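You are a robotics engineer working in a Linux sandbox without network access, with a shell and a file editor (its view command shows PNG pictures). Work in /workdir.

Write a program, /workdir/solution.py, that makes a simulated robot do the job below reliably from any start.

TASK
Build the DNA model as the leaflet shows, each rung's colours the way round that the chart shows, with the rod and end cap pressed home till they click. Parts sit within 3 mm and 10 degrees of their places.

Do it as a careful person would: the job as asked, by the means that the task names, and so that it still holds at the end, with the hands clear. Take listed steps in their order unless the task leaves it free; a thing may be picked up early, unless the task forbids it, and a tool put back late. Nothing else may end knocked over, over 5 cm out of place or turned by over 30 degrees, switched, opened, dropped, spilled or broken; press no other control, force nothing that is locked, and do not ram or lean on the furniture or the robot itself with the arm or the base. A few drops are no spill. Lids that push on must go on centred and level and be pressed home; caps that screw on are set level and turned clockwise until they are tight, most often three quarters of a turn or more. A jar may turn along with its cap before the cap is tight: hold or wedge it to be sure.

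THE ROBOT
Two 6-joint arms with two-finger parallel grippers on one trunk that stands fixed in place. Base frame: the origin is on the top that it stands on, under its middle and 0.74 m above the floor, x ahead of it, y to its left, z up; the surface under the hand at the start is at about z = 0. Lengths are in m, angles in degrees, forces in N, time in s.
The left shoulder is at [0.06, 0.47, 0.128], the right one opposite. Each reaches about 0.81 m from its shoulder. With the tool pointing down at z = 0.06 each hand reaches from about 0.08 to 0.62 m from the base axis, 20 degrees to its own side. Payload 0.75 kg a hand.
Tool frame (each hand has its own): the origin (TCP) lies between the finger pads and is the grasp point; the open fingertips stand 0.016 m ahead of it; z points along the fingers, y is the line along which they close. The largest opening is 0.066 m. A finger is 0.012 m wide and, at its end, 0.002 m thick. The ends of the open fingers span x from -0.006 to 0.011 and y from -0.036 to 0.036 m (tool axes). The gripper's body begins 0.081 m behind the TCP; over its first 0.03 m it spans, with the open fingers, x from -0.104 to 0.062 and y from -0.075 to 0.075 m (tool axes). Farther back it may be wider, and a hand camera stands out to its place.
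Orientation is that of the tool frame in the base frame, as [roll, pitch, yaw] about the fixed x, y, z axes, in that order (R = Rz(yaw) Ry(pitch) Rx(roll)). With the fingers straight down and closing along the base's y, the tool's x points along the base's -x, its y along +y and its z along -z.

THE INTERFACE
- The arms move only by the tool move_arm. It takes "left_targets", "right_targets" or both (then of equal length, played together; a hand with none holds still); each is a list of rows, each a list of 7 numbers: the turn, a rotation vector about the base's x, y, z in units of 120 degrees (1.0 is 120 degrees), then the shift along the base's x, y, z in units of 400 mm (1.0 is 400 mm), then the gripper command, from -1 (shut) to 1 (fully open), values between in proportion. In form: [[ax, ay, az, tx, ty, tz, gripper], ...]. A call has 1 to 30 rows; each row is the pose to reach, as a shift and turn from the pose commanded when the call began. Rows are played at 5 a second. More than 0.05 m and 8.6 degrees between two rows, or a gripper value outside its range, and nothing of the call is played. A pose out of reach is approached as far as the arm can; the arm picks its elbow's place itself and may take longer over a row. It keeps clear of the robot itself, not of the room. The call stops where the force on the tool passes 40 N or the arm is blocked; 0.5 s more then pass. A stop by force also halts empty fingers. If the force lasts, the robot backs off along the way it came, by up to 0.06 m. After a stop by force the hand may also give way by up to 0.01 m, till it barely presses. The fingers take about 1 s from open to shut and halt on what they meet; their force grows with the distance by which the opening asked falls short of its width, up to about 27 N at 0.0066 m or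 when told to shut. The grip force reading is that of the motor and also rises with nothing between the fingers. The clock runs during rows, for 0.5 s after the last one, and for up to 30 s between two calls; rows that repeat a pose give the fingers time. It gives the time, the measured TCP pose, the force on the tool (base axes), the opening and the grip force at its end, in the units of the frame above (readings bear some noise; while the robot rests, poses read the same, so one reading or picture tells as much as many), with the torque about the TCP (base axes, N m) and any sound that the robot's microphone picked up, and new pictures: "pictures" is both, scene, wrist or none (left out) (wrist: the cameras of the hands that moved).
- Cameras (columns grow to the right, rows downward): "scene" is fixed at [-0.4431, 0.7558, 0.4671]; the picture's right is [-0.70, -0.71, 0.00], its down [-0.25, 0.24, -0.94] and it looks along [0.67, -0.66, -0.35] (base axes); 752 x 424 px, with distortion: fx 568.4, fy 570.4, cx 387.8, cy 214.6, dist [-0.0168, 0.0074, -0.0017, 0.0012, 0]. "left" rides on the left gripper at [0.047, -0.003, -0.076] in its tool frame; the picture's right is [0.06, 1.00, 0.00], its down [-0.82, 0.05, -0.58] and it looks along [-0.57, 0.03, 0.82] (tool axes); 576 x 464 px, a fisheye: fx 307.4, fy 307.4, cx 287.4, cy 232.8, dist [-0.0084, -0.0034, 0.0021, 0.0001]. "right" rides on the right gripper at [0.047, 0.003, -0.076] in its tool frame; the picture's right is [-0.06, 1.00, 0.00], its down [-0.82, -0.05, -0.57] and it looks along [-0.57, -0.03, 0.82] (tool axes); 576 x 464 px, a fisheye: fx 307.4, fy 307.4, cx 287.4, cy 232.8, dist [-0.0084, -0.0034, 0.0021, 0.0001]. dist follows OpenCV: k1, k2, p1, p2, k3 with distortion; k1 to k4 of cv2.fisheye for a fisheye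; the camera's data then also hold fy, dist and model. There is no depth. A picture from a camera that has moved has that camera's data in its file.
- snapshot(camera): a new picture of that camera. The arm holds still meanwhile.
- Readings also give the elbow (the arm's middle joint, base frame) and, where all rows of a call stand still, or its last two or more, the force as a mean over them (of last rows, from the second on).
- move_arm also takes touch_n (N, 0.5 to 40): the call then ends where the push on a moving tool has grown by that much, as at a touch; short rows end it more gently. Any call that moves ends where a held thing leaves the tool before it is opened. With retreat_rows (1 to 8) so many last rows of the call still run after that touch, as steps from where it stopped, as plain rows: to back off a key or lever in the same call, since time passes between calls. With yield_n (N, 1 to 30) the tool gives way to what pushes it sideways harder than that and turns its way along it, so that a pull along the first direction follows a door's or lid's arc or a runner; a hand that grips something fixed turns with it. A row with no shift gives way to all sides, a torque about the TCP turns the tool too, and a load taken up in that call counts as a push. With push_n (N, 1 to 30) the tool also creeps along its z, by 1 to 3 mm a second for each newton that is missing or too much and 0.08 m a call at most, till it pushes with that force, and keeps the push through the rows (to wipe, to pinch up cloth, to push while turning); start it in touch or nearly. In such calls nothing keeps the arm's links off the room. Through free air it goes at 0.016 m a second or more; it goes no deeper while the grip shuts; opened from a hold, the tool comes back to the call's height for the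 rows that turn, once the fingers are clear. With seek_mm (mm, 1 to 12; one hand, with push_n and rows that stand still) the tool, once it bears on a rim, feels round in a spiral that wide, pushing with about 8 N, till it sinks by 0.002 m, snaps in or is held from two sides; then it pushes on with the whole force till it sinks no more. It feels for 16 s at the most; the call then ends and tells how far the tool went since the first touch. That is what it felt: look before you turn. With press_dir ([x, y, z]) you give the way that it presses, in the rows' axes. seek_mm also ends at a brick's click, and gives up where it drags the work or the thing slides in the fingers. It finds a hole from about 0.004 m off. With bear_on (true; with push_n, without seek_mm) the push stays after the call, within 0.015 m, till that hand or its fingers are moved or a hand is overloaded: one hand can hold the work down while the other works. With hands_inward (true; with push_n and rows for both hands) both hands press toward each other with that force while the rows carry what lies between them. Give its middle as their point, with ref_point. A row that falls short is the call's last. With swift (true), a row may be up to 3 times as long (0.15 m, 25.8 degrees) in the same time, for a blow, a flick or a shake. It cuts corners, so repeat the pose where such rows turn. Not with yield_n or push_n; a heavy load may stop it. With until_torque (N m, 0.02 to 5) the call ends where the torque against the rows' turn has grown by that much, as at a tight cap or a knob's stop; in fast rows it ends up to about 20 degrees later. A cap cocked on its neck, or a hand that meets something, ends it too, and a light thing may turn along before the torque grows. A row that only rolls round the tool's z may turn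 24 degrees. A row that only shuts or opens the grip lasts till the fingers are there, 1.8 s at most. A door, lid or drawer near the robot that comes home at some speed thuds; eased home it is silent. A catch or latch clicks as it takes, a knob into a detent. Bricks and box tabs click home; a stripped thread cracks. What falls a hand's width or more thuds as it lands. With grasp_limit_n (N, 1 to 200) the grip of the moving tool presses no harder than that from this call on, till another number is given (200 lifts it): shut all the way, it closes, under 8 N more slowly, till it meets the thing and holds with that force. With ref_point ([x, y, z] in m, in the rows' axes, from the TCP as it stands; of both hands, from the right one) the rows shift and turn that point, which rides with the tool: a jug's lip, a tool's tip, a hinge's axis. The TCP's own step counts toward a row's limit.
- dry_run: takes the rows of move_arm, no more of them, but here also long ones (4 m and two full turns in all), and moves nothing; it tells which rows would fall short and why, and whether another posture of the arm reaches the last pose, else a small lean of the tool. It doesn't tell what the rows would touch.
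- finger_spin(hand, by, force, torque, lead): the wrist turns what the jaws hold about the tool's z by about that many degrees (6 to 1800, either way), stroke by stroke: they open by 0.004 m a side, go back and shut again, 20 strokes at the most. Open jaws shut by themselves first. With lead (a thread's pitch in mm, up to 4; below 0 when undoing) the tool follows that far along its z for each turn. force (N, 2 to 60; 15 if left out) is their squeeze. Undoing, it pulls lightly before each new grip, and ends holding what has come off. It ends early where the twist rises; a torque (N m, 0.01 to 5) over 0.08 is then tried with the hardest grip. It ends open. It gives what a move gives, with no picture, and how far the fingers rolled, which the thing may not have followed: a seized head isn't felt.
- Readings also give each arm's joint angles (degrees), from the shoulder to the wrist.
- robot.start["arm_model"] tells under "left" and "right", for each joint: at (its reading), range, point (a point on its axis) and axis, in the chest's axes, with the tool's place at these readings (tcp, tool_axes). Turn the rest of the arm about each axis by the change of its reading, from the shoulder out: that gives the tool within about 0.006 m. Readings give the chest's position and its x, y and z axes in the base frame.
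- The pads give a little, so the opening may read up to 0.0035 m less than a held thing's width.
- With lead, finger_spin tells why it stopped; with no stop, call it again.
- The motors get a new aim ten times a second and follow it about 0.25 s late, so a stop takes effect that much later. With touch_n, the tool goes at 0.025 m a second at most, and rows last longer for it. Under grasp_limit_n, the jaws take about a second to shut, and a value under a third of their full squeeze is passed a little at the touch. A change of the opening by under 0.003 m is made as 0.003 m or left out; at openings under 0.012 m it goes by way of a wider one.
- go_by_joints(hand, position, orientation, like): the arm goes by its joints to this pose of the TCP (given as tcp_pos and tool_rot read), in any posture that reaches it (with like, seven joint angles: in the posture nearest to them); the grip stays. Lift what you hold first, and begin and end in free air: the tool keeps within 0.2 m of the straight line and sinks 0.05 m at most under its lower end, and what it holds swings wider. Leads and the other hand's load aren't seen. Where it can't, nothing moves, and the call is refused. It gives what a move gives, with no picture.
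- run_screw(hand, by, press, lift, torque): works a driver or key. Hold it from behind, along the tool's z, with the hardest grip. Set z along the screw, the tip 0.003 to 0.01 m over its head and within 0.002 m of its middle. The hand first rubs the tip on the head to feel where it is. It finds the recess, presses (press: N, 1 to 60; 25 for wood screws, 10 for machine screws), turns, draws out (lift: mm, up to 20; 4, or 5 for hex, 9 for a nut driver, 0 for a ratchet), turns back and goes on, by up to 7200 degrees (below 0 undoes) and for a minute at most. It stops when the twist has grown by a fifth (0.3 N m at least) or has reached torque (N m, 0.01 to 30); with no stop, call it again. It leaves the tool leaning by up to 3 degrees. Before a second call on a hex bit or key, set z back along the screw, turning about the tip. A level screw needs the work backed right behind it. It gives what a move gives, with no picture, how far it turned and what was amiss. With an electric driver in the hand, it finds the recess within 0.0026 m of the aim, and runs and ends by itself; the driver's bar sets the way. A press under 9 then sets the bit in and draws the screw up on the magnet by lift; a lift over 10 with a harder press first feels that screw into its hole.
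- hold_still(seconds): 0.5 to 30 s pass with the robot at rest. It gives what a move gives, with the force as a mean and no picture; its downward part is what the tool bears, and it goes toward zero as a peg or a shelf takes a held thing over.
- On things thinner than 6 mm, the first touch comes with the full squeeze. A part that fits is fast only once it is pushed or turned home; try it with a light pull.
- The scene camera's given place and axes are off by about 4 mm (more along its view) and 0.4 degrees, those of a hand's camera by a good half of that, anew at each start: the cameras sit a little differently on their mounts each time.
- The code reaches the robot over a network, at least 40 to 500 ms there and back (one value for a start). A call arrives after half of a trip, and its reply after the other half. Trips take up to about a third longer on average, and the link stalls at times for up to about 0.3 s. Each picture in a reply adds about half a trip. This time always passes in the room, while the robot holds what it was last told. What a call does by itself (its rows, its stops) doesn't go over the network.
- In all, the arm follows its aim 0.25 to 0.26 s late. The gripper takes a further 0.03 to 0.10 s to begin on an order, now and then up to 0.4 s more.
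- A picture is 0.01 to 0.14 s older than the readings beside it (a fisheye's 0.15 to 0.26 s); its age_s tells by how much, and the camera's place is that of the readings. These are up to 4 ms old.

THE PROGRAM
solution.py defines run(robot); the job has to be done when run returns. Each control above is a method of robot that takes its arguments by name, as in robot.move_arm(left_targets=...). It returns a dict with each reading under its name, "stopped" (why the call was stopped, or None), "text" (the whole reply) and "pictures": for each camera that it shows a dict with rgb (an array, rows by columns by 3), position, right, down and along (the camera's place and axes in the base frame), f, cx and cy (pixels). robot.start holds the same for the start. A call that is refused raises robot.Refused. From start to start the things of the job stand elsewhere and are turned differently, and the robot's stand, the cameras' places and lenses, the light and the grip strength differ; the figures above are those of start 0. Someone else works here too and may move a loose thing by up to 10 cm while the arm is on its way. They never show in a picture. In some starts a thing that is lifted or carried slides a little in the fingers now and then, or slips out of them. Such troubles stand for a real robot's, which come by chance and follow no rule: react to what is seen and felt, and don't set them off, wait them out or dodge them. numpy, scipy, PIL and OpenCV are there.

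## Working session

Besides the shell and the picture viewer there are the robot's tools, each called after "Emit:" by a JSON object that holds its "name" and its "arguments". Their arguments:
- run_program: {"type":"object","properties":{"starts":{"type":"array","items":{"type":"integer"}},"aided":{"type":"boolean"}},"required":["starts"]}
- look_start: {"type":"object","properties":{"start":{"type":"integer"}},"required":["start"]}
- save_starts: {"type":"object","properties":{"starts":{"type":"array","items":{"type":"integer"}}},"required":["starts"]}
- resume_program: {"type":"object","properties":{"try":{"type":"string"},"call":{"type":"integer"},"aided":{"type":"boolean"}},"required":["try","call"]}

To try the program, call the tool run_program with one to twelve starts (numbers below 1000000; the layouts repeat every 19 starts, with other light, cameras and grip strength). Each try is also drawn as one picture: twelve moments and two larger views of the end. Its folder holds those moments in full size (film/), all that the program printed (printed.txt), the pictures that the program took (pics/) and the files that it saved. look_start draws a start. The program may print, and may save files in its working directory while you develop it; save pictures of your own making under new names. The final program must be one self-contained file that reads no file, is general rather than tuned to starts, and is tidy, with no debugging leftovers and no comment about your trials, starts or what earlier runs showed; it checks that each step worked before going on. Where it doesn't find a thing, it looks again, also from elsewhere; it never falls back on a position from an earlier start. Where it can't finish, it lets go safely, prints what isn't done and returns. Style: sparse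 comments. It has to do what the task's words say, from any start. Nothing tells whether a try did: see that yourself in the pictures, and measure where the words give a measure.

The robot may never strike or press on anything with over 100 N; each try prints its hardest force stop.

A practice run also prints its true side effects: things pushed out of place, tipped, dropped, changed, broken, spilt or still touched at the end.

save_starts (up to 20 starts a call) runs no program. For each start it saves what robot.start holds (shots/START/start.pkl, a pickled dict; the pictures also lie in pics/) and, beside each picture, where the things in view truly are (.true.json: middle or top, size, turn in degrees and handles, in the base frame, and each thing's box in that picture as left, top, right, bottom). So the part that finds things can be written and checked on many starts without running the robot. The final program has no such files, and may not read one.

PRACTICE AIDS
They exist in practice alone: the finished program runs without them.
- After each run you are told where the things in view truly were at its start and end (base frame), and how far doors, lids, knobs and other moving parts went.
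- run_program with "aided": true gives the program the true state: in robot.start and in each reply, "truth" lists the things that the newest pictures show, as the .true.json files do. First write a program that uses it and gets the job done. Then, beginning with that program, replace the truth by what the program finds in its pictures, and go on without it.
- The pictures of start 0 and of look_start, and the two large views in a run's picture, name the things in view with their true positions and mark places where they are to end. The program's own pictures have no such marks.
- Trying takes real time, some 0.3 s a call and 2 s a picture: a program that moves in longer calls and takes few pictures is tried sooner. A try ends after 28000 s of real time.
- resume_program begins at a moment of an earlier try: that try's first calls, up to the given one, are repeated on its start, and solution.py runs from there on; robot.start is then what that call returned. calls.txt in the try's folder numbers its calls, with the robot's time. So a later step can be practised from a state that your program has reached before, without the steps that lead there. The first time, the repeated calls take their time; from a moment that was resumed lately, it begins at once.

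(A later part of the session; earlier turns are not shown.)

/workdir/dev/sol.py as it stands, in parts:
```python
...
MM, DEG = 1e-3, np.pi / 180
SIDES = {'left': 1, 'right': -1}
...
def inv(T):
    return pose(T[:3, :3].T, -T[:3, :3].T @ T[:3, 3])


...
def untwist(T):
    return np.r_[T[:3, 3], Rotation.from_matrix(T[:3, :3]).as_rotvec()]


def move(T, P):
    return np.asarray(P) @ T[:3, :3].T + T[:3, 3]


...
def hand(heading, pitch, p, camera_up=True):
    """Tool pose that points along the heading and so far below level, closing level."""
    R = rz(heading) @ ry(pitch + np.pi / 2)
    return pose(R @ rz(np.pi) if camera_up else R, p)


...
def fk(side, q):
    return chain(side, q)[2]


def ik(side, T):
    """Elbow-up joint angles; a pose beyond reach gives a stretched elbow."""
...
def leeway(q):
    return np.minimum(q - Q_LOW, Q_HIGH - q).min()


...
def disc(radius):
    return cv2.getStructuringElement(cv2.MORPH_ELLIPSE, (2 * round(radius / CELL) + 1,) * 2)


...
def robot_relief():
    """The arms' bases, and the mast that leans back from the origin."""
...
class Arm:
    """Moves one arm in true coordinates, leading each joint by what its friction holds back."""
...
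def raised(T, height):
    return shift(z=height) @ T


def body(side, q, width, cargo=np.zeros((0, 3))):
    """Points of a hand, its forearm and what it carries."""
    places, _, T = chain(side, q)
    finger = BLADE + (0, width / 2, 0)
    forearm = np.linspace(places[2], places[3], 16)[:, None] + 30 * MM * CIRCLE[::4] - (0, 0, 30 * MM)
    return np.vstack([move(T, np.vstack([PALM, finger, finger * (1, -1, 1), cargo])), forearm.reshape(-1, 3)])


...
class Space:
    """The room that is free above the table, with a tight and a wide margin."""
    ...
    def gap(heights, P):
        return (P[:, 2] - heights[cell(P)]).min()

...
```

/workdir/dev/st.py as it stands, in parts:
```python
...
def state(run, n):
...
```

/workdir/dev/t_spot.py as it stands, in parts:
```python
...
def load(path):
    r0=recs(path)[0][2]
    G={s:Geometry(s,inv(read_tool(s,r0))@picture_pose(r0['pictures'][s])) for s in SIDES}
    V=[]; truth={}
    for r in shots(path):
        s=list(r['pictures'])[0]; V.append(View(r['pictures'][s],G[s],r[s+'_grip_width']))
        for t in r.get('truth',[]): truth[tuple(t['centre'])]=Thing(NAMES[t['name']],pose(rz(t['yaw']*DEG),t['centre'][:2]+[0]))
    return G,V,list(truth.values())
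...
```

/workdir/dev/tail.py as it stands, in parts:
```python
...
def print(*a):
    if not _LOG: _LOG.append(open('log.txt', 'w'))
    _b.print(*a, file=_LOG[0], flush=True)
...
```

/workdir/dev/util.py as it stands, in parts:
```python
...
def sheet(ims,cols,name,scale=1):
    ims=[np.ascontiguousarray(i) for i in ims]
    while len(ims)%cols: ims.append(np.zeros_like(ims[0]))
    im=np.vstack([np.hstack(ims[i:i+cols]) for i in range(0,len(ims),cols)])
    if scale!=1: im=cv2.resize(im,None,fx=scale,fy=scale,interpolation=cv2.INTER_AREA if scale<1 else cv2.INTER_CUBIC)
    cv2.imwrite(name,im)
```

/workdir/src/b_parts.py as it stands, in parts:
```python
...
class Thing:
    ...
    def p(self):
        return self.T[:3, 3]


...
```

```bash
cd /workdir; cat src/h_task.py; cat dev/tail.py dev/mk.sh dev/build.sh dev/st.py dev/ov.py
```

```text
# ---------------------------------------------------------------- the job

# Places of the left tool for looking round: x, y, z, heading, pitch, camera up. The right one's are mirrored.
PARK = (.3, .42, .32, 0, 90, False)
SURVEY = [(.4, .42, .32, 0, 90, False), (.4, .2, .31, 0, 90, False), (.26, .16, .31, 0, 95, False),
          (.24, .42, .32, 0, 95, False), (.17, .25, .31, -20, 100, False), (.27, .07, .29, -70, 70, False),
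          (.3, .04, .29, -100, 50, True), (.3, .04, .16, -100, 50, True), (.27, .06, .16, -25, 55, True),
          (.27, .06, .29, -25, 50, True)]
HOMEWARD = (.27, .12, .3, 0, 90, False)

STEPS = ([(kind, ON_FOOT[kind]) for kind in ('plate', 'rod', 'spacer')]
         + [(kind, turn(a * DEG) @ shift(z=FIRST_RUNG + k * RISE)) for k, (kind, a) in enumerate(CHART)]
         + [('cap', ON_FOOT['cap'])])

IN_HAND = np.r_[4 * MM, 1 * MM, 4 * MM, 1 * DEG, 8 * DEG, 4 * DEG]
FLAT_IN_HAND = np.r_[2 * MM, .2 * MM, 2 * MM, .2 * DEG, 4 * DEG, .2 * DEG]
ON_ROD = np.r_[1 * MM, 1 * MM, 4 * MM, 2 * DEG, 2 * DEG, 10 * DEG]
IN_SLOT = np.r_[2 * MM, 1 * MM, 4 * MM, 4 * DEG, 6 * DEG, 1 * DEG]
GUESSES = [np.zeros(3)] * 2 + [CIRCLE[6 * k % 16] * (1.2 + .15 * k) * MM for k in range(14)]
HOVER = 26 * MM
FINGERTIP = np.array([-2.7, 0, 16]) * MM


def station(arm, x, y, z, heading, pitch, camera_up):
    s = SIDES[arm.side]
    return hand(heading * s * DEG, pitch * DEG, (x, y * s, z), camera_up)


def mouth(kind, seat):
    """How far above its seat a part first meets the model."""
    return dict(plate=21 * MM, rod=30 * MM).get(kind, ROD_TOP) - seat[2, 3]


class Job:
    def __init__(self, robot):
        self.arms, self.room = [Arm(robot, side) for side in SIDES], Room()
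        self.lean = np.zeros(3)

    @property
    def foot(self):
        return self.room.model[0]

    def survey(self):
        room, views = self.room, []
        for arm in self.arms:
            inward = .2 * (shoulder(arm.side) - arm.T[:3, 3])
            arm.glide(shift(*inward[:2], .32 - arm.T[2, 3]) @ arm.T, 30 * MM)
        for arm in self.arms:
            arm.swing(ik(arm.side, station(arm, *PARK)))
        for arm in self.arms:
            for place in SURVEY + [HOMEWARD, PARK]:
                arm.swing(ik(arm.side, station(arm, *place)))
                views += [arm.look()] if place in SURVEY else []
            find_mount(views[-len(SURVEY):][:5])
        room.things = calibrate_roughly(views)
        room.find_ground(views)
        room.things = [t for t in room.things if room.table[cell(t.p)]]
        for kind in ('foot', 'holder'):
            if not room.locate(kind, views):
                raise Trouble(f'no {kind} in sight')
        calibrate_finely(views, room.things)
        for view in views:
            view.prepare()
            room.update(view)

    def search(self):
        """Looks over the table again with the empty hands."""
        room, views = self.room, []
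        for arm in (arm for arm in self.arms if not arm.held):
            arm.width = OPEN
            for place in SURVEY[:7]:
                self.travel(arm, station(arm, *place))
                views.append(arm.look())
        room.locate('foot', views)
        if len(room.stored) > 1:
            room.locate('holder', views)
        for view in views:
            room.update(view)

    def park(self, arm):
        place = station(arm, *PARK)
        if arm.held:
            place = pose(rz(-np.arctan2(*arm.T[1::-1, 0])) @ arm.T[:3, :3], place[:3, 3] + (.06, 0, 0))
        if norm((arm.T - place)[:3, 3]) > .03:
            self.follow(arm, place)

    def travel(self, arm, goal):
        for other in self.arms:
            if other is not arm:
                self.park(other)
        self.follow(arm, goal)

    def follow(self, arm, goal):
        way = Space(self.room, [arm.held]).route(arm, goal)
        if span(arm.q, way[0]) > 1 * MM:
            arm.glide(fk(arm.side, way[0]), 25 * MM)
        for q in way[1:]:
            arm.swing(q)
        if span(way[-1], ik(arm.side, goal)) > 1 * MM:
            arm.glide(goal, 25 * MM)

    def inspect(self, arm, part, grip):
        """Looks at a part from close by. Tells whether it lies as the plan assumed."""
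        room, assumed = self.room, part.T
        arm.width = OPEN
        self.travel(arm, part.T @ grip.T @ BACK)
        view = arm.look()
        room.update(view)
        if part not in room.things:
            return False
        if not room.refit(view, room.stored if part in room.stored else [part], UNSURE, .4):
            raise Trouble('it is not where it was')
        if part.kind == 'spacer' and not find_teeth(view, part, room.things):
            raise Trouble('its teeth do not show')
        far, turned = apart(assumed, part.T)
        return far < 15 * MM and turned < 8 * DEG

    def close_on(self, arm, part, grip):
        tool = part.T @ grip.T
        arm.width = GAPE[part.kind]
        for _ in range(3):
            if norm(arm.creep(tool, tool[:3, 2], (16, 9, 4, 0))) < 2.5 * MM:
                break
        arm.grip(0)
        print('   opening', arm.opening, (untwist(inv(grip.T) @ inv(part.T) @ arm.T) / np.r_[[MM] * 3, [DEG] * 3]).round(1)) #dbg
        if not arm.has(part.kind):
            raise Trouble('the grip missed')
        x, _, z, _, pivot, _ = untwist(inv(arm.T) @ tool)
        part.T = arm.T @ twist((x, 0, z, 0, pivot, 0)) @ inv(grip.T)
        arm.take(part, grip)

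    def pick(self, arm, part, grip):
        self.close_on(arm, part, grip)
        if part in self.room.stored:
            self.room.stored.remove(part)
            arm.glide(raised(arm.T, 35 * MM), 5 * MM)

    def lay(self, arm, place):
        part = arm.held
        self.travel(arm, raised(place, 25 * MM) @ inv(arm.hold))
        arm.creep(place @ inv(arm.hold), DOWN, (6, 0))
        arm.let_go(GAPE[part.kind])
        part.T = pose(rz(yaw(part.T)), part.p * (1, 1, 0))
        arm.glide(arm.T @ BACK)

    def tool_at(self, arm, seat, height):
        """The tool's pose with its part at some height over the seat, following the rod's lean."""
        return shift(*self.lean * (seat[2, 3] + height) / ROD_TOP) @ raised(self.foot.T @ seat, height) @ inv(arm.hold)

    def see_model(self, view):
        put(self.room.model, pose(rz(yaw(self.foot.T)), self.foot.p * (1, 1, 0)))
        return self.room.refit(view, self.room.model, STANDING)

    def take_aim(self, arm, over):
        """Looks from behind and beside a pose over the model, and finds the foot or the rod's top. Gives the view."""
        room, back, aside = self.room, -unit(over[:3, 0] * (1, 1, 0)), over[:3, 1]
        if aside @ (self.foot.p - over[:3, 3]) < -.02:
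            aside = -aside
        poses = [shift(*b * back + a * aside) @ over for b in (.04, .018) for a in (.028, -.028)]
        for T in Space(room, [arm.held]).ranked(arm, poses)[:2]:
            self.travel(arm, T)
            view = arm.look()
            lean = find_top(view, self.foot.p + (0, 0, ROD_TOP), [arm.held] if arm.held else []) if len(room.model) > 2 else None
            self.lean = np.zeros(3) if lean is None else lean
            if lean is not None or self.see_model(view):
                return view
        raise Trouble('the model is not where it was')

    def see_hold(self, arm, view):
        part = arm.held
        frame = pose(part.T[:3, :3] @ rz(np.arctan2(*arm.pinch.T[1::-1, 1]) - np.pi / 2), move(arm.T, PINCH))
        spread = FLAT_IN_HAND if part.kind == 'plate' else IN_HAND
        if not self.room.refit(view, [part], spread, reaches=(12, 8, 5, 3, 2), frame=frame) and part.kind != 'plate':
            raise Trouble('it has slipped in the fingers')
        arm.take(part, arm.pinch)

    @staticmethod
    def sink(arm, target, slack):
        """Lowers a part to a pose; the plate, which catches at its ends, is stirred. Tells whether it got there."""
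        arm.glide(target, 2.5 * MM, free=False)
        for radius in (1.5, 2.5, 3.5) if arm.held.kind == 'plate' else ():
            if (arm.T - target)[2, 3] > slack:
                print('   stir', radius, ((arm.T - target)[:3, 3] / MM).round(1)) #dbg
                arm.play([ik(arm.side, shift(*p) @ target) for p in CIRCLE * radius * MM], free=False)
        print('   SINK', arm.held.kind, ((arm.T - target)[:3, 3] / MM).round(1)) #dbg
        return (arm.T - target)[2, 3] < slack

    def enter(self, arm, seat):
        """Sets a part on its opening, and lifts it off again to try anew, till it sinks in."""
        top = mouth(arm.held.kind, seat)
        depth = (6 if arm.held.kind == 'plate' else 9) * MM
        for guess in GUESSES:
            self.see_hold(arm, self.take_aim(arm, self.tool_at(arm, seat, top + HOVER)))
            rim = shift(*guess) @ self.tool_at(arm, seat, top)
            arm.creep(rim, DOWN, (HOVER / MM - 3, 12, 7, 3.5))
            if self.sink(arm, raised(rim, -depth), depth / 2):
                return
            arm.glide(raised(arm.T, HOVER + 5 * MM), 8 * MM)
        raise Trouble('it does not go in')

    def lower(self, arm, seat):
        height = (arm.held.T - self.foot.T @ seat)[2, 3]
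        for left in np.linspace(height, 8 * MM, int(height / .07) + 2)[1:] if height > 14 * MM else ():
            arm.glide(self.tool_at(arm, seat, left), 6 * MM)
        self.sink(arm, self.tool_at(arm, seat, -2 * MM), 4 * MM)

    def sits(self, arm, part, seat):
        """Finds a part that has been let go on the model, and tells whether it is in its seat."""
        room, view, left = self.room, arm.look(), part.T
        if not self.see_model(view):
            raise Trouble('the model is not where it was')
        due = self.foot.T @ seat
        for a in (0, 12, -12, 24, -24, 36, -36) if part.kind in PAIRS else (0,):
            part.T = pose(rz(yaw(left) + a * DEG), due[:3, 3])
            if room.refit(view, [part], IN_SLOT if part.kind == 'plate' else ON_ROD, .6 if part.kind in PAIRS else .3):
                break
        else:
            raise Trouble('it is not on the model')
        if part.kind == 'spacer':
            find_teeth(view, part, room.things)
        off = untwist(inv(due) @ part.T)
        print('   CHECK', part.kind, (off / np.r_[[MM] * 3, [DEG] * 3]).round(1), arm.clicked) #dbg
        return part.kind in ('rod', 'cap') or abs(off[2]) < 2.4 * MM and np.abs(off[4:]).max() < 8 * DEG

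    def push_home(self, part):
        """Presses on a part's top with the shut fingers till it clicks."""
        space, top = Space(self.room), move(part.T, (0, 0, part.shape[-1][1][2]))
        ways = [(arm, hand(heading * DEG, pitch * DEG, top) @ shift(*-FINGERTIP))
                for arm in self.arms for heading in range(0, 360, 15) for pitch in (85, 70, 55)]
        arm, T = max(ways, key=lambda way: space.ease(way[0], raised(way[1], 5 * MM), 0, HOVER) - way[1][2, 2] * 5 * DEG)
        arm.width, arm.clicked = 0, False
        for _ in range(3):
            if part.kind == 'rod':
                self.take_aim(arm, raised(T, HOVER))
            else:
                self.travel(arm, raised(T, HOVER))
            arm.creep(shift(*self.lean) @ T, DOWN, (HOVER / MM - 3, 13, 8, 4, 1))
            arm.press(FINGERTIP, 33, 9 * MM)
            arm.glide(raised(arm.T, HOVER + 5 * MM), 8 * MM)
            if arm.clicked:
                return
        raise Trouble(f'the {part.kind} does not click')

    def insert(self, arm, seat):
        part, grip = arm.held, arm.pinch
        arm.clicked = False
        self.enter(arm, seat)
        for _ in range(4):
            self.lower(arm, seat)
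            if part.kind in ('rod', 'cap') and not arm.clicked:
                arm.press(PINCH, 24, 3 * MM)
            arm.let_go(GAPE[part.kind])
            arm.glide(arm.T @ BACK)
            if self.sits(arm, part, seat):
                break
            self.close_on(arm, part, grip)
            if part.kind != 'plate':
                arm.glide(raised(arm.T, 3 * MM))
                arm.glide(self.tool_at(arm, seat, 7 * MM))
        else:
            raise Trouble('it does not seat')
        part.T = self.foot.T @ seat
        self.room.model.append(part)
        if part.kind in ('rod', 'cap') and not arm.clicked:
            self.push_home(part)

    def advance(self, kind, seat):
        """Makes the next move towards a step."""
        part, arm, grip, part.T, place, last = plan(self.room, self.arms, kind, self.foot.T @ seat, mouth(kind, seat) + HOVER)
        print('  move', kind, arm.side, grip.name, part.p.round(3), place[:3, 3].round(3), last) #dbg
        if self.inspect(arm, part, grip):
            self.pick(arm, part, grip)
            if last:
                self.insert(arm, pose(rz(yaw(inv(self.foot.T) @ place)), seat[:3, 3]))
            else:
                self.lay(arm, place)

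    def build(self):
        if not self.room.model: #dbg
            self.survey()
        for kind, seat in STEPS[len(self.room.model) - 1:]:
            checkpoint(self) #dbg
            count = len(self.room.model)
            for _ in range(12):
                self.advance(kind, seat)
                if len(self.room.model) > count:
                    break
            else:
                raise Trouble('too many attempts')
        for arm in self.arms:
            self.park(arm)
        checkpoint(self) #dbg


def run(robot):
    Job(robot).build()


import pickle as _pk, io as _io, traceback as _tb
np.set_printoptions(suppress=True, linewidth=200)
import builtins as _b
_LOG = []
def print(*a):
    if not _LOG: _LOG.append(open('log.txt', 'w'))
    _b.print(*a, file=_LOG[0], flush=True)
class _Rec:
    def __init__(s, robot):
        s._r, s.start, s.Refused, s.n, s.last = robot, robot.start, robot.Refused, 0, robot.start
        s._f = open('rec.pkl', 'wb'); _pk.dump(('start', {}, robot.start), s._f)
    def __getattr__(s, name):
        def call(**kw):
            r = getattr(s._r, name)(**kw); s.n += 1
            if 'time' in r: s.last = r
            if 'truth' in r and r.get('pictures'): s.truth = r['truth']
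            _pk.dump((name, kw, r), s._f); s._f.flush()
            extra = [k for k in r if k not in _KNOWN and not k.startswith(('left', 'right'))]
            if extra: print('   REPLY', s.n, {k: r[k] for k in extra})
            return r
        return call
_KNOWN = ('stopped', 'text', 'time', 'chest position', 'chest axes', 'truth', 'pictures', 'taken')
_J = {}
class _Un(_pk.Unpickler):
    def find_class(s, m, n): return globals()[n] if n in ('Job', 'Arm', 'Room', 'Thing', 'Geometry', 'Grip') else super().find_class(m, n)
def _plain(o, seen):
    if type(o).__name__ in ('Job', 'Arm', 'Room', 'Thing', 'Geometry', 'Grip'):
        if id(o) not in seen:
            seen[id(o)] = d = {'__c': type(o).__name__}
            d.update({k: _plain(v, seen) for k, v in o.__dict__.items() if k not in ('robot', 'shape')})
        return seen[id(o)]
    if isinstance(o, (list, tuple)): return type(o)(_plain(v, seen) for v in o)
    return o
def _live(o, seen, robot=None):
    if isinstance(o, dict) and '__c' in o:
        if id(o) not in seen:
            seen[id(o)] = x = object.__new__(globals()[o['__c']])
            x.__dict__.update({k: _live(v, seen, robot) for k, v in o.items() if k != '__c'})
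            if o['__c'] == 'Thing': x.shape = SHAPES[x.kind]
            if o['__c'] in ('Arm', 'Job'): x.robot = robot
        return seen[id(o)]
    if isinstance(o, (list, tuple)): return type(o)(_live(v, seen, robot) for v in o)
    return o
class _Stop(BaseException): pass
def _tower():
    tr = getattr(_J['robot'], 'truth', [])
    f = [t for t in tr if 'foot' in t['name']]
    if not f: return ''
    f = f[0]; c = np.array(f['centre'])
    on = sorted([t for t in tr if t is not f and norm(np.array(t['centre'][:2]) - c[:2]) < .05 and t['centre'][2] > .02], key=lambda t: t['centre'][2])
    return 'foot %s %d | ' % (f['centre'][:2], f['yaw']) + ' '.join('%s:z%d,a%d,t%d,d%d' % (t['name'][:3], t['foot_top_z'][0] * 1000 + .5, (t['yaw'] - f['yaw']) % 360, t['tilt'], norm(np.array(t['centre'][:2]) - c[:2]) * 1000 + .5) for t in on)
def checkpoint(job):
    robot, k = _J['robot'], len(job.room.model) - 1
    _pk.dump((_plain(job, {}), k, robot.n), open('ck%02d.pkl' % k, 'wb'))
    print('TRUE', _tower())
    print('STEP', k, (STEPS + [('done',)])[k][0], 'after call', robot.n, 't %.0f' % robot.last['time'])
    if k >= STOP: raise _Stop()
def show(v, thing, share, count, before, S=2):
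    job, n = _J['job'], _J['robot'].n
    d = untwist(inv(before) @ thing.T) / np.r_[[MM] * 3, [DEG] * 3]
    print('  ', n, 'fit', thing.kind, 'share %.2f' % share, count, d.round(1))
    things, tag = job.room.things, 'v'
    _pk.dump((_plain(job, {}), before, [a.geometry for a in job.arms].index(v.geometry), v.opening), open('st%03d_%s.pkl' % (n, tag), 'wb')) if STATES else 0
    im = cv2.resize(np.ascontiguousarray(v.rgb[:, :, ::-1]).astype(np.uint8), None, fx=S, fy=S, interpolation=cv2.INTER_CUBIC)
    for t in things:
        if norm(t.p - v.eye) > .42: continue
        W = move(t.T, outline(t.shape, move(inv(t.T), v.eye))[0])
        ok = cast(things, v.eye, unit(W - v.eye))[0] > norm(W - v.eye) - .0012
        for u in np.clip(v.project(W[ok]), -9, 999): cv2.circle(im, tuple(np.round((u + .5) * S - .5).astype(int).tolist()), 1, (255, 0, 255), -1)
    cv2.imwrite('ov%03d_%s.jpg' % (n, tag), im)
def run(robot):
    robot = _Rec(robot)
    try:
        if RESUME:
            d, _, robot.n = _pk.load(open(RESUME, 'rb'))
            job = _live(d, {}, robot)
        else: job = Job(robot)
        _J['job'], _J['robot'] = job, robot
        job.build()
    except _Stop: pass
    except Exception as e:
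        print(_tb.format_exc()); _b.print('FAILED', repr(e), [f.name for f in _tb.extract_tb(e.__traceback__)][1:])
    _b.print(len(job.room.model) - 1, 'steps;', _tower())
#!/bin/bash
# usage: mk.sh STOP [RESUME_FILE] ; builds the development solution
cd /workdir; dev/build.sh
{ cat dev/sol.py dev/tail.py; [ -f dev/extra.py ] && cat dev/extra.py; echo "STOP, RESUME, STATES = ${1:-99}, '${2:+/workdir/runs/$2}', True"; } > solution.py
python -c "import ast;ast.parse(open('/workdir/solution.py').read())"
#!/bin/bash
cd /workdir; cat src/[a-z]_*.py > dev/sol.py
"""Loads a saved state with its view."""
import sys, pickle, glob, re
from util import *
exec(open('/workdir/dev/sol.py').read().split('def run(robot)')[0], globals())
_t = open('/workdir/dev/tail.py').read()
exec(_t[_t.index('def _live'):_t.index('class _Stop')], globals())
np.set_printoptions(suppress=True, linewidth=200)
_R = {}
live = _live
def state(run, n):
    path = '/workdir/runs/' + run
    if run not in _R: _R.clear(); _R[run] = recs(path)
    R = _R[run]
    f = sorted(glob.glob(path + '/st%03d_*.pkl' % n))[0]
    d, before, k, opening = pickle.load(open(f, 'rb'))
    job = _live(d, {})
    m = re.search(r"RESUME, STATES = \d+, '(.*)'", open(path + '/solution.py').read()).group(1)
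    off = pickle.load(open(m, 'rb'))[2] if m else 0
    arm = job.arms[k]
    r = R[n - off][2]
    return job, arm, View(r['pictures'][arm.side], arm.geometry, opening), r.get('truth')
def crop(v, P, half=45, S=4, gain=1):
    u, w = v.project(P)
    im = cv2.getRectSubPix(np.clip(v.rgb[:, :, ::-1] * gain, 0, 255).astype(np.uint8), (2 * half, 2 * half), (float(u), float(w)))
    return cv2.resize(im, None, fx=S, fy=S, interpolation=cv2.INTER_CUBIC)
import sys,cv2,numpy as np
# usage: ov.py cols scale y0 y1 x0 x1 run:n ...
cols,sc,y0,y1,x0,x1=int(sys.argv[1]),float(sys.argv[2]),*map(int,sys.argv[3:7])
ims=[]
for a in sys.argv[7:]:
    r,ns=a.split(':')
    for n in ns.split(','):
        im=cv2.imread('/workdir/runs/%s/ov%03d_v.jpg'%(r,int(n)))[y0:y1,x0:x1].copy()
        cv2.putText(im,r[-8:]+' '+n,(5,25),0,.8,(0,255,255),2); ims.append(im)
while len(ims)%cols: ims.append(ims[0]*0)
cv2.imwrite('/tmp/a.jpg',cv2.resize(np.vstack([np.hstack(ims[i:i+cols]) for i in range(0,len(ims),cols)]),None,fx=sc,fy=sc,interpolation=cv2.INTER_AREA))
```

```bash
cd /workdir; cat dev/util.py; awk '/STEP 1 /,/STEP 2 /' runs/016_start7/log.txt | cut -c1-220; awk '/STEP 1 /,0' runs/016_start11/log.txt | cut -c1-200 | head -60
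```

```text
import pickle, numpy as np, cv2
def recs(path):
    out=[]
    with open(path+'/rec.pkl','rb') as f:
        while True:
            try: out.append(pickle.load(f))
            except EOFError: return out
def shots(path):
    last=None; out=[]
    for name,kw,r in recs(path):
        if name=='snapshot':
            d=dict(last); d.update(r); out.append(d)
        else: last=r
    return out
def sheet(ims,cols,name,scale=1):
    ims=[np.ascontiguousarray(i) for i in ims]
    while len(ims)%cols: ims.append(np.zeros_like(ims[0]))
    im=np.vstack([np.hstack(ims[i:i+cols]) for i in range(0,len(ims),cols)])
    if scale!=1: im=cv2.resize(im,None,fx=scale,fy=scale,interpolation=cv2.INTER_AREA if scale<1 else cv2.INTER_CUBIC)
    cv2.imwrite(name,im)
STEP 1 rod after call 75 t 136
  plan rod ends 15 merit 20
  move rod right (0, 44, 0, True) [ 0.444 -0.439  0.008] [ 0.253 -0.059  0.013] True
   77 fit holder share 0.58 124 [-0.8  0.1 -0.   0.  -0.   0.5]
   glide right 43 [1.1 1.  2.5] 0.58 [-0.4  1.3  3.2] [-0.27  0.41  0.16  0.13 -0.1  -0.2 ]
   glide right 6 [1.  1.5 0.8] 0.45 [-2.7 -1.9  0.6] [-0.21  0.58 -0.33 -0.13 -0.1  -0.04]
   glide right 5 [1.  0.7 1. ] 0.3 [-3.2 -1.5  0.8] [-0.24  0.57 -0.33 -0.13 -0.09  0.2 ]
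   glide right 4 [-1.3 -1.4 -1.5] 0.65 [-0.7 -0.8  1.7] [-0.27  0.58 -0.28  0.1  -0.1  -0.1 ]
   opening 0.0086 [ 0.3 -1.2 -0.3  0.2  0.3  0.3]
   glide right 35 [ 1.7  0.9 -0.1] 0.24 [-0.1  0.6 -3.6] [-0.19 -0.46 -0.33  0.01  0.07 -0.13]
   85 fit foot share 1.00 65 [-0.1 -1.2 -0.9 -0.  -0.   0.4]
   85 fit rod share 0.56 15 [-1.  -0.3  0.   0.2  1.1  0. ]
   glide right 47 [2.9 1.4 0.7] 0.3 [-0.9 -3.1  0.2] [-0.27  0.62 -0.33 -0.13 -0.1  -0.17]
   glide right 11 [-0.3 -1.6 -5. ] 0.54 [-0.2 -2.   4. ] [-0.26  0.62  0.33 -0.13 -0.1   0.2 ]
   glide right 10 [-2.4 -3.9 -9.7] 1.43 [-1.5 -1.6 11.3] [-0.26  0.62  0.33  0.13 -0.1   0.2 ]
   glide right 14 [ -5.   -4.6 -12.2] 1.94 [-0.5 -0.2 20.1] [-0.12  0.62  0.33  0.13 -0.1   0.  ]
   glide right 26 [-2.  -1.9 -0.3] 0.55 [ 1.  -0.2 19.6] [ 0.41  0.27  0.76  0.29 -0.22 -0.46]
   SINK rod [2.  1.9 0.3]
   glide right 12 [-0.6  1.8 11.6] 1.29 [3.5 4.8 9.1] [ 0.43 -0.95  0.42 -0.08  0.01 -0.41]
   SINK rod [  0.6  -1.8 -11.6]
   press 3 [0.1 0.  0. ] [ 0.1  0.1 -0.1] [-1.9 -8.6 27.5] lead [ 0.04  0.97  0.53  0.35 -0.17 -0.13] tq [-0.   1.3  0.9  0.2 -0.2 -0. ] False
   press 6 [ 0.2 -0.1  0. ] [ 0.3  0.2 -0.3] [ -4.1 -10.3  33.4] lead [ 0.07  1.28  0.77  0.56 -0.42 -0.43] tq [-0.   2.6  1.8  0.5 -0.4 -0. ] False
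   press 9 [ 0.3 -0.   0. ] [ 0.2  0.1 -0.2] [ -3.7 -11.7  36.1] lead [ 0.12  1.6   1.01  0.82 -0.61 -0.51] tq [-0.   3.9  2.7  0.7 -0.6 -0. ] False
   REPLY 95 {'stops so far': '1, the hardest at 41 N', 'stopped in row 2 (right hand)': 'the force on the tool passed its limit at 41 N (the readings are from after the stop); the commanded pose is now the measured one'}
time: 166.1
left_tcp_pos: [0.299, 0.4207, 0.3228]
left_tool_rot: [179.9, 0.3, -179.6]
left_wrist_force: [-0.5, -0.5, 0.0]
left_moment: [0.0, 0.01, 0.01]
left_grip_width: 0.0659
left_gripper_force: 0.0
left_joint angles: [11.8, -19.3, 0.0, 91.4, -0.2, 107.6, 12.0]
left_elbow: [0.018, 0.4788, 0.431]
right_tcp_pos: [0.2459, -0.062, 0.0439]
right_tool_rot: [174.1, -47.2, 39.1]
right_wrist_force: [-0.3, 0.6, 0.9]
right_moment: [0.1, 0.09, 0.01]
right_grip_width: 0.007
right_gripper_force: 27.0
right_joint angles: [79.8, 15.3, 0.0, 122.7, -80.7, 34.1, -69.1]
right_elbow: [0.0839, -0.3361, 0.4018]
right joints allow a turn about the tool's z of: [240.0, -100.0]
chest position: [0.0001, -0.0, 0.1279]
chest axes: [[1.0, 0.0, 0.0], [0.0, 1.0, 0.0], [0.0, 0.0, 1.0]]
stops so far: 1, the hardest at 41 N
stopped in row 2 (right hand): the force on the tool passed its limit at 41 N (the readings are from after the stop); the commanded pose is now the measured one
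Traceback (most recent call last):
  File "solution.py", line 1598, in run
    job.build()
    ~~~~~~~~~^^
  File "solution.py", line 1506, in build
    self.advance(kind, seat)
    ~~~~~~~~~~~~^^^^^^^^^^^^
  File "solution.py", line 1495, in advance
    self.insert(arm, pose(rz(yaw(inv(self.foot.T) @ place)), seat[:3, 3]))
    ~~~~~~~~~~~^^^^^^^^^^^^^^^^^^^^^^^^^^^^^^^^^^^^^^^^^^^^^^^^^^^^^^^^^^^
  File "solution.py", line 1472, in insert
    arm.press(PINCH, 24, 3 * MM)
    ~~~~~~~~~^^^^^^^^^^^^^^^^^^^
  File "solution.py", line 986, in press
    self.command([self.geometry.read(q) + trim + friction + torque / STIFFNESS])
    ~~~~~~~~~~~~^^^^^^^^^^^^^^^^^^^^^^^^^^^^^^^^^^^^^^^^^^^^^^^^^^^^^^^^^^^^^^^^
  File "solution.py", line 945, in command
    raise Trouble(reply['stopped'] or 'a pose is out of reach')
<run_path>.Trouble: stopped in row 2 (right hand): the force on the tool passed its limit at 41 N (the readings are from after the stop); the commanded pose is now the measured one

STEP 1 rod after call 76 t 132
  plan rod ends 15 merit 20
  move rod right (0, 44, 0, True) [ 0.454 -0.417  0.008] [ 0.443 -0.055  0.013] True
   78 fit holder share 0.65 62 [ 1.9 -0.1 -0.1 -0.  -0.   0.2]
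   glide right 49 [ 1.8  3.2 -0.1] 0.58 [0.6 0.9 2.7] [-0.16  0.65  0.04 -0.05  0.01  0.2 ]
   glide right 7 [1.8 0.2 2.6] 0.54 [-3.4 -1.2  0.7] [-0.27  0.5  -0.33 -0.13 -0.1   0.06]
   glide right 5 [-1.6 -0.9 -0. ] 0.27 [-0.9 -1.   1.1] [-0.27  0.31 -0.09 -0.04 -0.07 -0.2 ]
   glide right 4 [-0.2  1.1 -0.1] 0.13 [0.3 0.7 1.7] [-0.22  0.66  0.27 -0.04 -0.07  0.15]
   opening 0.0087 [ 0.6  0.6  1.  -0.1  0.1 -0. ]
   glide right 35 [1.3 0.1 2.8] 0.54 [-0.7  0.  -2.7] [-0.2  -0.64 -0.33  0.    0.1  -0.2 ]
   glide right 20 [-1.2 -0.  -0.2] 0.21 [-1.1 -0.3 -3.7] [-0.15 -0.64 -0.19  0.13  0.02 -0.2 ]
   glide right 19 [-0.6 -1.8 -3.2] 0.51 [1.  1.6 1.7] [ 0.27  0.73  0.33 -0.13 -0.02  0.2 ]
   88 fit foot share 0.91 67 [ 0.3  0.2  0.5 -0.   0.  -0.1]
   88 fit rod share 0.71 17 [ 0.2 -0.9 -0.4  0.2  0.3 -0. ]
   glide right 47 [0.5 4.2 3.6] 0.51 [-3.4 -5.  -1.2] [-0.2   0.8  -0.33  0.13  0.1  -0.2 ]
   glide right 8 [-1.8 -0.1 -0.7] 0.37 [-2.5 -4.3 -0.6] [ 0.27  0.71 -0.08 -0.13 -0.1   0.2 ]
   glide right 6 [-1.  -3.7 -2.7] 0.79 [1.5 1.1 1.5] [ 0.22  0.75  0.33  0.07 -0.    0.05]
   glide right 7 [-0.6 -0.1 -0.4] 0.13 [0.9 1.2 1.3] [-0.21  0.8   0.33  0.13  0.08  0.2 ]
   glide right 13 [-2.4 -1.7 -8.4] 0.71 [-2.2 -0.1  7.8] [-0.14  1.28  0.97 -0.13 -0.38  0.87]
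   SINK rod [2.4 1.7 8.4]
   glide right 31 [-0.4  1.2  2.5] 0.53 [-0.3 -0.5 -4.2] [-0.18 -0.8  -0.33  0.13 -0.02 -0.2 ]
   glide right 23 [2.1 0.8 0.1] 0.38 [0.6 0.1 1.3] [ 0.2   0.73  0.22 -0.13 -0.1   0.09]
   97 fit foot share 0.93 81 [ 0.3 -0.2  0.1  0.  -0.  -0.1]
   97 fit rod share 0.50 11 [ 2.   0.9  0.1  0.9 -2.4 -0. ]
Traceback (most recent call last):
  File "solution.py", line 1598, in run
    job.build()
    ~~~~~~~~~^^
  File "solution.py", line 1506, in build
    self.advance(kind, seat)
    ~~~~~~~~~~~~^^^^^^^^^^^^
  File "solution.py", line 1495, in advance
    self.insert(arm, pose(rz(yaw(inv(self.foot.T) @ place)), seat[:3, 3]))
    ~~~~~~~~~~~^^^^^^^^^^^^^^^^^^^^^^^^^^^^^^^^^^^^^^^^^^^^^^^^^^^^^^^^^^^
  File "solution.py", line 1468, in insert
    self.enter(arm, seat)
    ~~~~~~~~~~^^^^^^^^^^^
  File "solution.py", line 1414, in enter
    self.see_hold(arm, self.take_aim(arm, self.tool_at(arm, seat, top + HOVER)))
    ~~~~~~~~~~~~~^^^^^^^^^^^^^^^^^^^^^^^^^^^^^^^^^^^^^^^^^^^^^^^^^^^^^^^^^^^^^^^
  File "solution.py", line 1395, in see_hold
    raise Trouble('it has slipped in the fingers')
<run_path>.Trouble: it has slipped in the fingers
```

```bash
cd /workdir/dev; cat > /tmp/q.py <<'E'
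from st import *
ims=[]
for run,n in (('016_start7',85),('016_start11',88),('016_start11',97),('016_start10',None),('016_start8',None),('016_start6',None)):
    if n is None:
        n=int([l for l in open('/workdir/runs/%s/log.txt'%run) if 'fit rod' in l][0].split()[0])
    job,arm,v,tr=state(run,n)
    rod=arm.held
    t=[x for x in tr if 'rod' in x['name'] and 'holder' not in x['name']]
    print(run,n,'believed bottom',rod.p.round(4),'mid',move(rod.T,(0,0,.1215)).round(4),[(x['name'],x['centre'],x['tilt'],x['foot_top_z']) for x in t])
    ims.append(v.rgb[:,:,::-1].astype(np.uint8))
sheet(ims,3,'/tmp/a.jpg')
E
python /tmp/q.py 2>&1 || PYTHONPATH=. python /tmp/q.py
```

```text
Traceback (most recent call last):
  File "/tmp/q.py", line 1, in <module>
    from st import *
  File "/tmp/st.py", line 7, in <module>
    keep[st]=([g.x for g in G.values()],[(t.kind,t.T) for t in things],[v.play for v in V])
                                                               ^^^^^^
TypeError: 'Room' object is not iterableTraceback (most recent call last):
  File "/tmp/q.py", line 1, in <module>
    from st import *
  File "/tmp/st.py", line 2, in <module>
    from t_cal import *
  File "/workdir/dev/t_cal.py", line 1, in <module>
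    from t_spot import *
  File "/workdir/dev/t_spot.py", line 1, in <module>
    from util import *; from sol import *
    ^^^^^^^^^^^^^^^^^^
  File "/workdir/dev/util.py", line 1, in <module>
    import pickle, numpy as np, cv2
ModuleNotFoundError: No module named 'cv2'
```

```bash
cd /workdir/dev; rm -f /tmp/st.py; cp /tmp/q.py q.py; python q.py
```

```text
016_start7 85 believed bottom [ 0.2354 -0.1038  0.0568] mid [ 0.238  -0.1027  0.1783] [('centre rod', [0.235, -0.102, 0.162], 1, [0.041, 0.284])]
016_start11 88 believed bottom [ 0.4069 -0.0833  0.0593] mid [ 0.4069 -0.0844  0.1808] [('centre rod', [0.405, -0.079, 0.181], 0, [0.059, 0.302])]
016_start11 97 believed bottom [ 0.4059 -0.0846  0.0565] mid [ 0.4012 -0.0873  0.1779] [('centre rod', [0.403, -0.08, 0.178], 1, [0.056, 0.3])]
016_start10 81 believed bottom [ 0.1776 -0.1338  0.0561] mid [ 0.1764 -0.1349  0.1776] [('centre rod', [0.176, -0.135, 0.178], 1, [0.056, 0.299])]
016_start8 84 believed bottom [ 0.292  -0.1711  0.0549] mid [ 0.2931 -0.1713  0.1764] [('centre rod', [0.298, -0.166, 0.178], 0, [0.056, 0.299])]
016_start6 81 believed bottom [ 0.2339 -0.0682  0.0559] mid [ 0.234  -0.0691  0.1774] [('centre rod', [0.231, -0.068, 0.178], 0, [0.057, 0.3])]
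```

View /tmp/a.jpg

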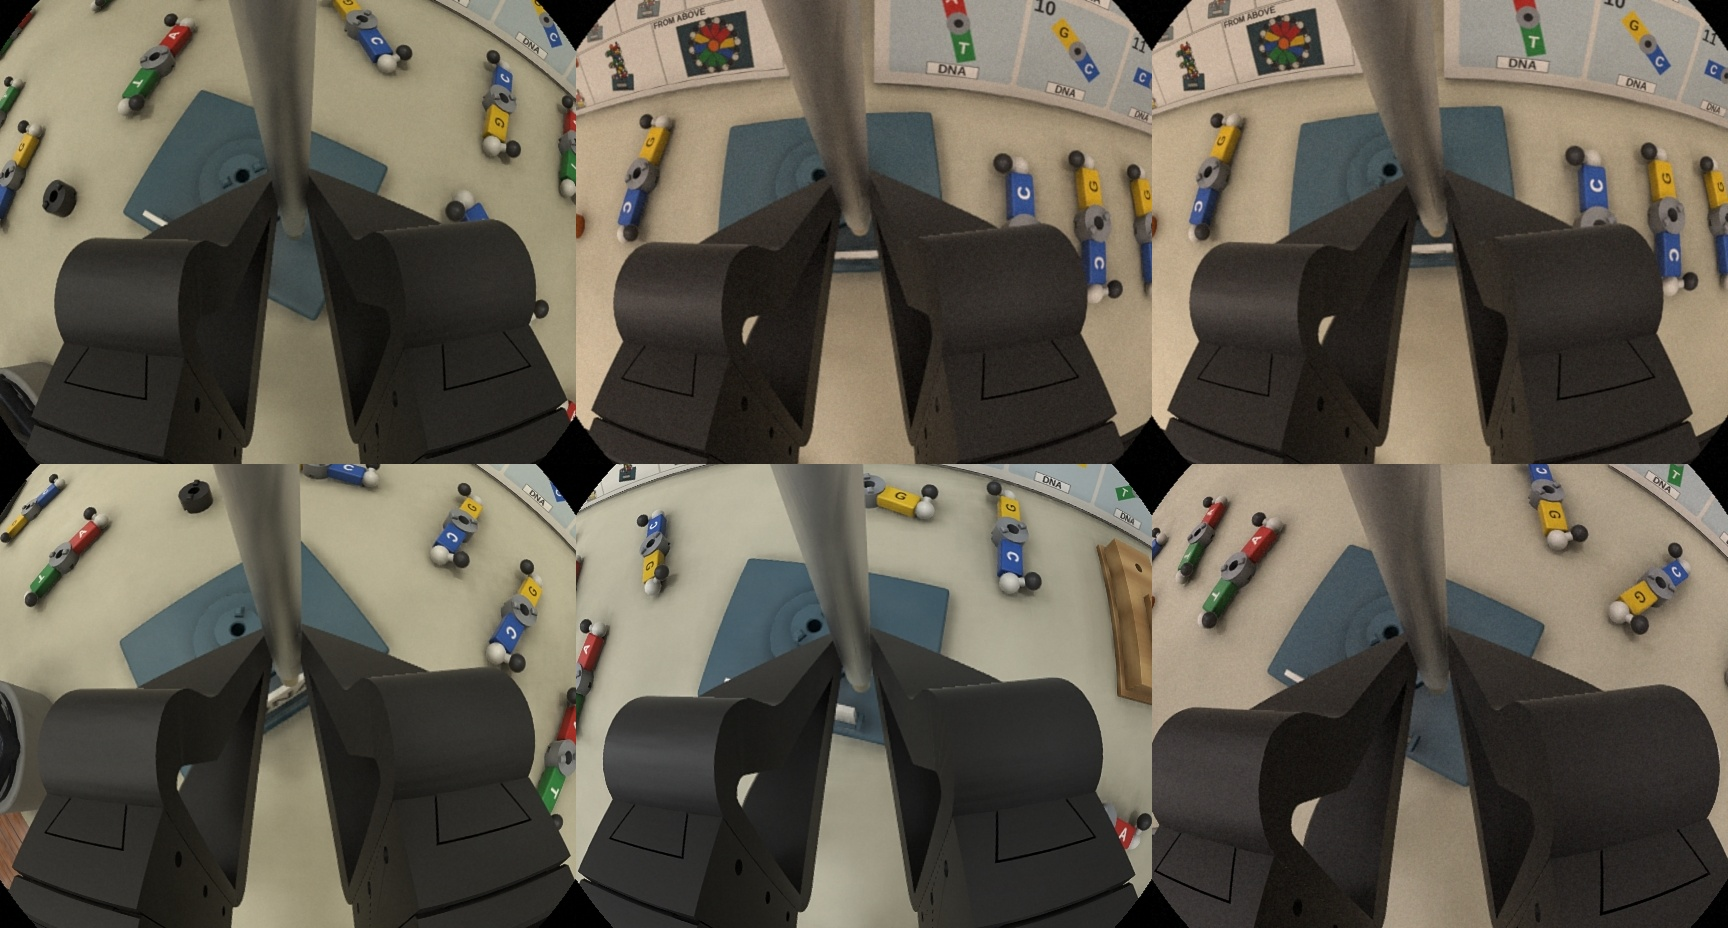

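```bash
cd /workdir; tail -52 runs/016_start6/log.txt | cut -c1-330 | grep -v "^left_\|^    \|File"; cat dev/probe.py; cat dev/t_plan.py; cat runs/016_start7/calls.txt | sed -n 78,86p
```

```text
  move red right (184, 48, 0, True) [ 0.175 -0.353  0.   ] [ 0.245 -0.026  0.047] True
   126 fit red share 0.75 128 [ 1.2  0.2 -0.6  0.  -0.   0.3]
time: 228.5
right_tcp_pos: [0.152, -0.3404, 0.0448]
right_tool_rot: [177.5, -43.1, -45.0]
right_wrist_force: [-0.6, 0.6, 2.2]
right_moment: [-0.09, 0.01, 0.0]
right_grip_width: 0.0497
right_gripper_force: 0.0
right_joint angles: [89.6, -1.5, 0.0, 144.4, -28.2, 74.2, -27.4]
right_elbow: [0.0598, -0.419, 0.43]
right hand out of reach, approached as far as the arm can: row 3 (row 3: the arm would meet the robot's body; short by 0.007 m and 0.0 degrees)
right joints allow a turn about the tool's z of: [200.0, -140.0]
chest position: [0.0002, -0.0001, 0.128]
chest axes: [[1.0, 0.0, 0.0], [0.0, 1.0, 0.0], [0.0, 0.0, 1.0]]
Traceback (most recent call last):
<run_path>.Trouble: a pose is out of reach

def run(robot):
    for cam in ('left', 'right', 'scene'):
        r = robot.snapshot(camera=cam)
        for t in r.get('truth', []):
            if any(k in t['name'] for k in ('rod', 'foot', 'plate')): print(cam, t)
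from util import *; from sol import *
import sys,time
np.set_printoptions(precision=3,suppress=True,linewidth=200)
class Fake(Arm):
    def __init__(s,g): s.geometry,s.side,s.held,s.opening=g,g.side,None,OPEN; s.put(hand(0,np.pi/2,(.3,.42*SIDES[s.side],.32),False))
    def put(s,T): s.reading=s.geometry.read(ik(s.side,T))
def go(R,a,T):
    t=time.time()
    w=Space(R,[a.held]).route(a,T); a.put(T)
    return '%d/%.1fs'%(len(w),time.time()-t)
def sim(G,R):
    arms=[Fake(g) for g in G.values()]; foot=R.model[0]; n=0
    print('foot',foot.p,round(yaw(foot.T)/DEG))
    jobs=[('plate',ON_FOOT['plate'],.05),('rod',ON_FOOT['rod'],.045),('spacer',ON_FOOT['spacer'],.245)]+[(k,turn(a*DEG)@shift(z=FIRST_RUNG+i*RISE),.275-FIRST_RUNG-i*RISE) for i,(k,a) in enumerate(CHART)]+[('cap',ON_FOOT['cap'],.037)]
    for kind,P,rise in jobs:
        for k in range(3):
            t=time.time()
            try: part,arm,grip,A,B,last=plan(R,arms,kind,foot.T@P,rise)
            except Trouble as e: print('!!!!',kind,e); break
            t=time.time()-t
            part.T=A
            try:
                arm.opening=OPEN; r1=go(R,arm,A@grip.T@BACK); arm.put(A@grip.T); arm.take(part); arm.opening=WIDTH[kind]
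                r2=go(R,arm,raised(B@grip.T,rise if last else .03))
            except Trouble as e: print('!!!!',e); r1=r2=''
            arm.held=None; arm.put(B@grip.T@BACK); part.T=B; arm.opening=GAPE[kind]
            if VERB: print('    ',kind,arm.side,grip.name,A[:2,3],'->',B[:2,3],last,'%.1fs'%t,r1,r2)
            if last: R.model.append(part); break
            n+=1
    print('relays',n)
VERB=True
if __name__=='__main__':
    for st in sys.argv[1:]:
        sim(*pickle.load(open('/tmp/room_%s.pkl'%st,'rb')))
78 141.4 s move_arm
79 142.4 s move_arm
80 143.5 s move_arm
81 144.5 s move_arm
82 146.2 s move_arm
83 148.6 s move_arm
84 151.8 s move_arm
85 151.9 s snapshot
86 153.8 s move_arm
```

```bash
cd /workdir; cat > dev/probe2.py <<'E'

def run(robot):
    import pickle
    out = []
    dice = np.random.default_rng(1)
    fixed = cv2.dilate(robot_relief(), disc(4 * MM))
    for side, count in (('right', 260), ('left', 60)):
        arm = Arm(robot, side)
        s = SIDES[side]
        q0, T0 = arm.reading, fk(side, arm.reading)
        def ok(q):
            return leeway(q) > 2 * DEG and Space.gap(fixed, body(side, q, .05)) > 0
        for k in range(count):
            while True:
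                T = hand(dice.uniform(-180, 180) * DEG, dice.choice([48, 48, 48, 60, 75, 90]) * DEG, (dice.uniform(0, .3), s * dice.uniform(-.2, .45), dice.choice([.02, .02, .05, .12, .2, .28])), True)
                q = ik(side, T)
                up = ik(side, raised(T, .3 - T[2, 3]))
                if ok(q) and leeway(up) > 0 and np.abs(up - q).max() < 70 * DEG: break
            qs = list(np.linspace(q0, up, 10)[1:]) + [ik(side, raised(T, z)) for z in np.linspace(.3 - T[2, 3], 0, 12)[1:]]
            rows = [[*untwist(fk(side, q) @ inv(T0))[3:] / (120 * DEG), *(fk(side, q) - T0)[:3, 3] / .4, .5] for q in qs]
            try: r = robot.dry_run(**{side + '_targets': np.array(rows).tolist()})
            except robot.Refused as e: r = dict(text='refused ' + str(e))
            out.append((side, np.array(qs), r['text']))
    pickle.dump(out, open('probe.pkl', 'wb'))
E
dev/build.sh; cat dev/sol.py dev/probe2.py > solution.py
```

```text
(no output)
```

Emit:
{"name": "run_program", "arguments": {"starts": [6]}}

```text
start 6: the program ran to its end; ended at 54 s after 320 calls; force stops 0; side effects: none; picture: runs/017_start6/film.png
truly, at the start (base frame, m): model foot middle [0.244, -0.025, 0.017], turned -81.0 degrees; black spacer middle [0.406, 0.411, 0.01], turned -71.0 degrees; red and green rung middle [0.269, -0.253, 0.012], turned -178.0 degrees; red and green rung middle [0.222, 0.24, 0.012], turned 30.0 degrees; yellow and blue rung middle [0.138, 0.347, 0.012], turned 170.0 degrees; yellow and blue rung middle [0.42, -0.033, 0.012], turned -144.0 degrees; yellow and blue rung middle [0.265, -0.546, 0.012], turned 178.0 degrees; red and green rung middle [0.219, 0.138, 0.012], turned 7.0 degrees; yellow and blue rung middle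 [0.402, -0.146, 0.012], turned 158.0 degrees; red and green rung middle [0.422, 0.091, 0.012], turned 169.0 degrees; red and green rung middle [0.381, 0.254, 0.012], turned -114.0 degrees; yellow and blue rung middle [0.237, -0.163, 0.012], turned 167.0 degrees; yellow and blue rung middle [0.435, -0.276, 0.012], turned -32.0 degrees; red and green rung middle [0.171, -0.352, 0.012], turned 132.0 degrees; name plate middle [0.355, -0.381, 0.043], turned 1.0 degrees; centre rod middle [0.428, -0.38, 0.13], turned -89.0 degrees
truly, at the end (base frame, m): model foot middle [0.244, -0.025, 0.017], turned -81.0 degrees; black spacer middle [0.406, 0.411, 0.01], turned -71.0 degrees; red and green rung middle [0.269, -0.253, 0.012], turned -178.0 degrees; red and green rung middle [0.222, 0.24, 0.012], turned 30.0 degrees; yellow and blue rung middle [0.138, 0.347, 0.012], turned 170.0 degrees; yellow and blue rung middle [0.42, -0.033, 0.012], turned -144.0 degrees; yellow and blue rung middle [0.265, -0.546, 0.012], turned 178.0 degrees; red and green rung middle [0.219, 0.138, 0.012], turned 7.0 degrees; yellow and blue rung middle [0.402, -0.146, 0.012], turned 158.0 degrees; red and green rung middle [0.422, 0.091, 0.012], turned 169.0 degrees; red and green rung middle [0.381, 0.254, 0.012], turned -114.0 degrees; yellow and blue rung middle [0.237, -0.163, 0.012], turned 167.0 degrees; yellow and blue rung middle [0.435, -0.276, 0.012], turned -32.0 degrees; red and green rung middle [0.171, -0.352, 0.012], turned 132.0 degrees; name plate middle [0.355, -0.381, 0.043], turned 1.0 degrees; centre rod middle [0.428, -0.38, 0.13], turned -89.0 degrees
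```

```bash
cd /workdir/dev; cat > q.py <<'E'
import pickle,re,collections
out=pickle.load(open('/workdir/runs/017_start6/probe.pkl','rb'))
c=collections.Counter(re.sub(r'[\d.]+','#',t)[:60] for _,_,t in out)
print(c.most_common(8))
k=0
for s,q,t in out:
    if 'body' in t:
        print(t[:900]); k+=1
        if k>2: break
print(collections.Counter(m for _,_,t in out for m in re.findall(r'row \d+: ([^;]*);',t)))
E
python q.py
```

```text
[('every row is in reach', 241), ('right hand would fall short: row #, #, #, #, #, #, #, #, #, ', 65), ('left hand would fall short: row #, #, #, #, #, #, #, #, #, #', 10), ('right hand would fall short: row # (row #: the arm is stretc', 2), ('right hand would fall short: row # (row #: the arm would mee', 1), ('right hand would fall short: row #, # (row #: the arm would ', 1)]
right hand would fall short: row 20 (row 20: the arm would meet the robot's body; short by 0.015 m and 0.0 degrees; no clear posture reaches the last pose from here; it does with the tool turned by [-6.0, 10.0, 10.0] degrees about the base axes)
right hand would fall short: row 19, 20 (row 19: the arm would meet the robot's body; short by 0.028 m and 0.0 degrees; no clear posture reaches the last pose from here; it does with the tool turned by [-20.0, 22.0, 0.0] degrees about the base axes)
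Counter({'joint 6 at its end (1 is at the shoulder)': 68, 'joint 5 at its end (1 is at the shoulder)': 6, 'the arm is stretched': 2, "the arm would meet the robot's body": 2, 'joint 5, 6 at its end (1 is at the shoulder)': 1})
```

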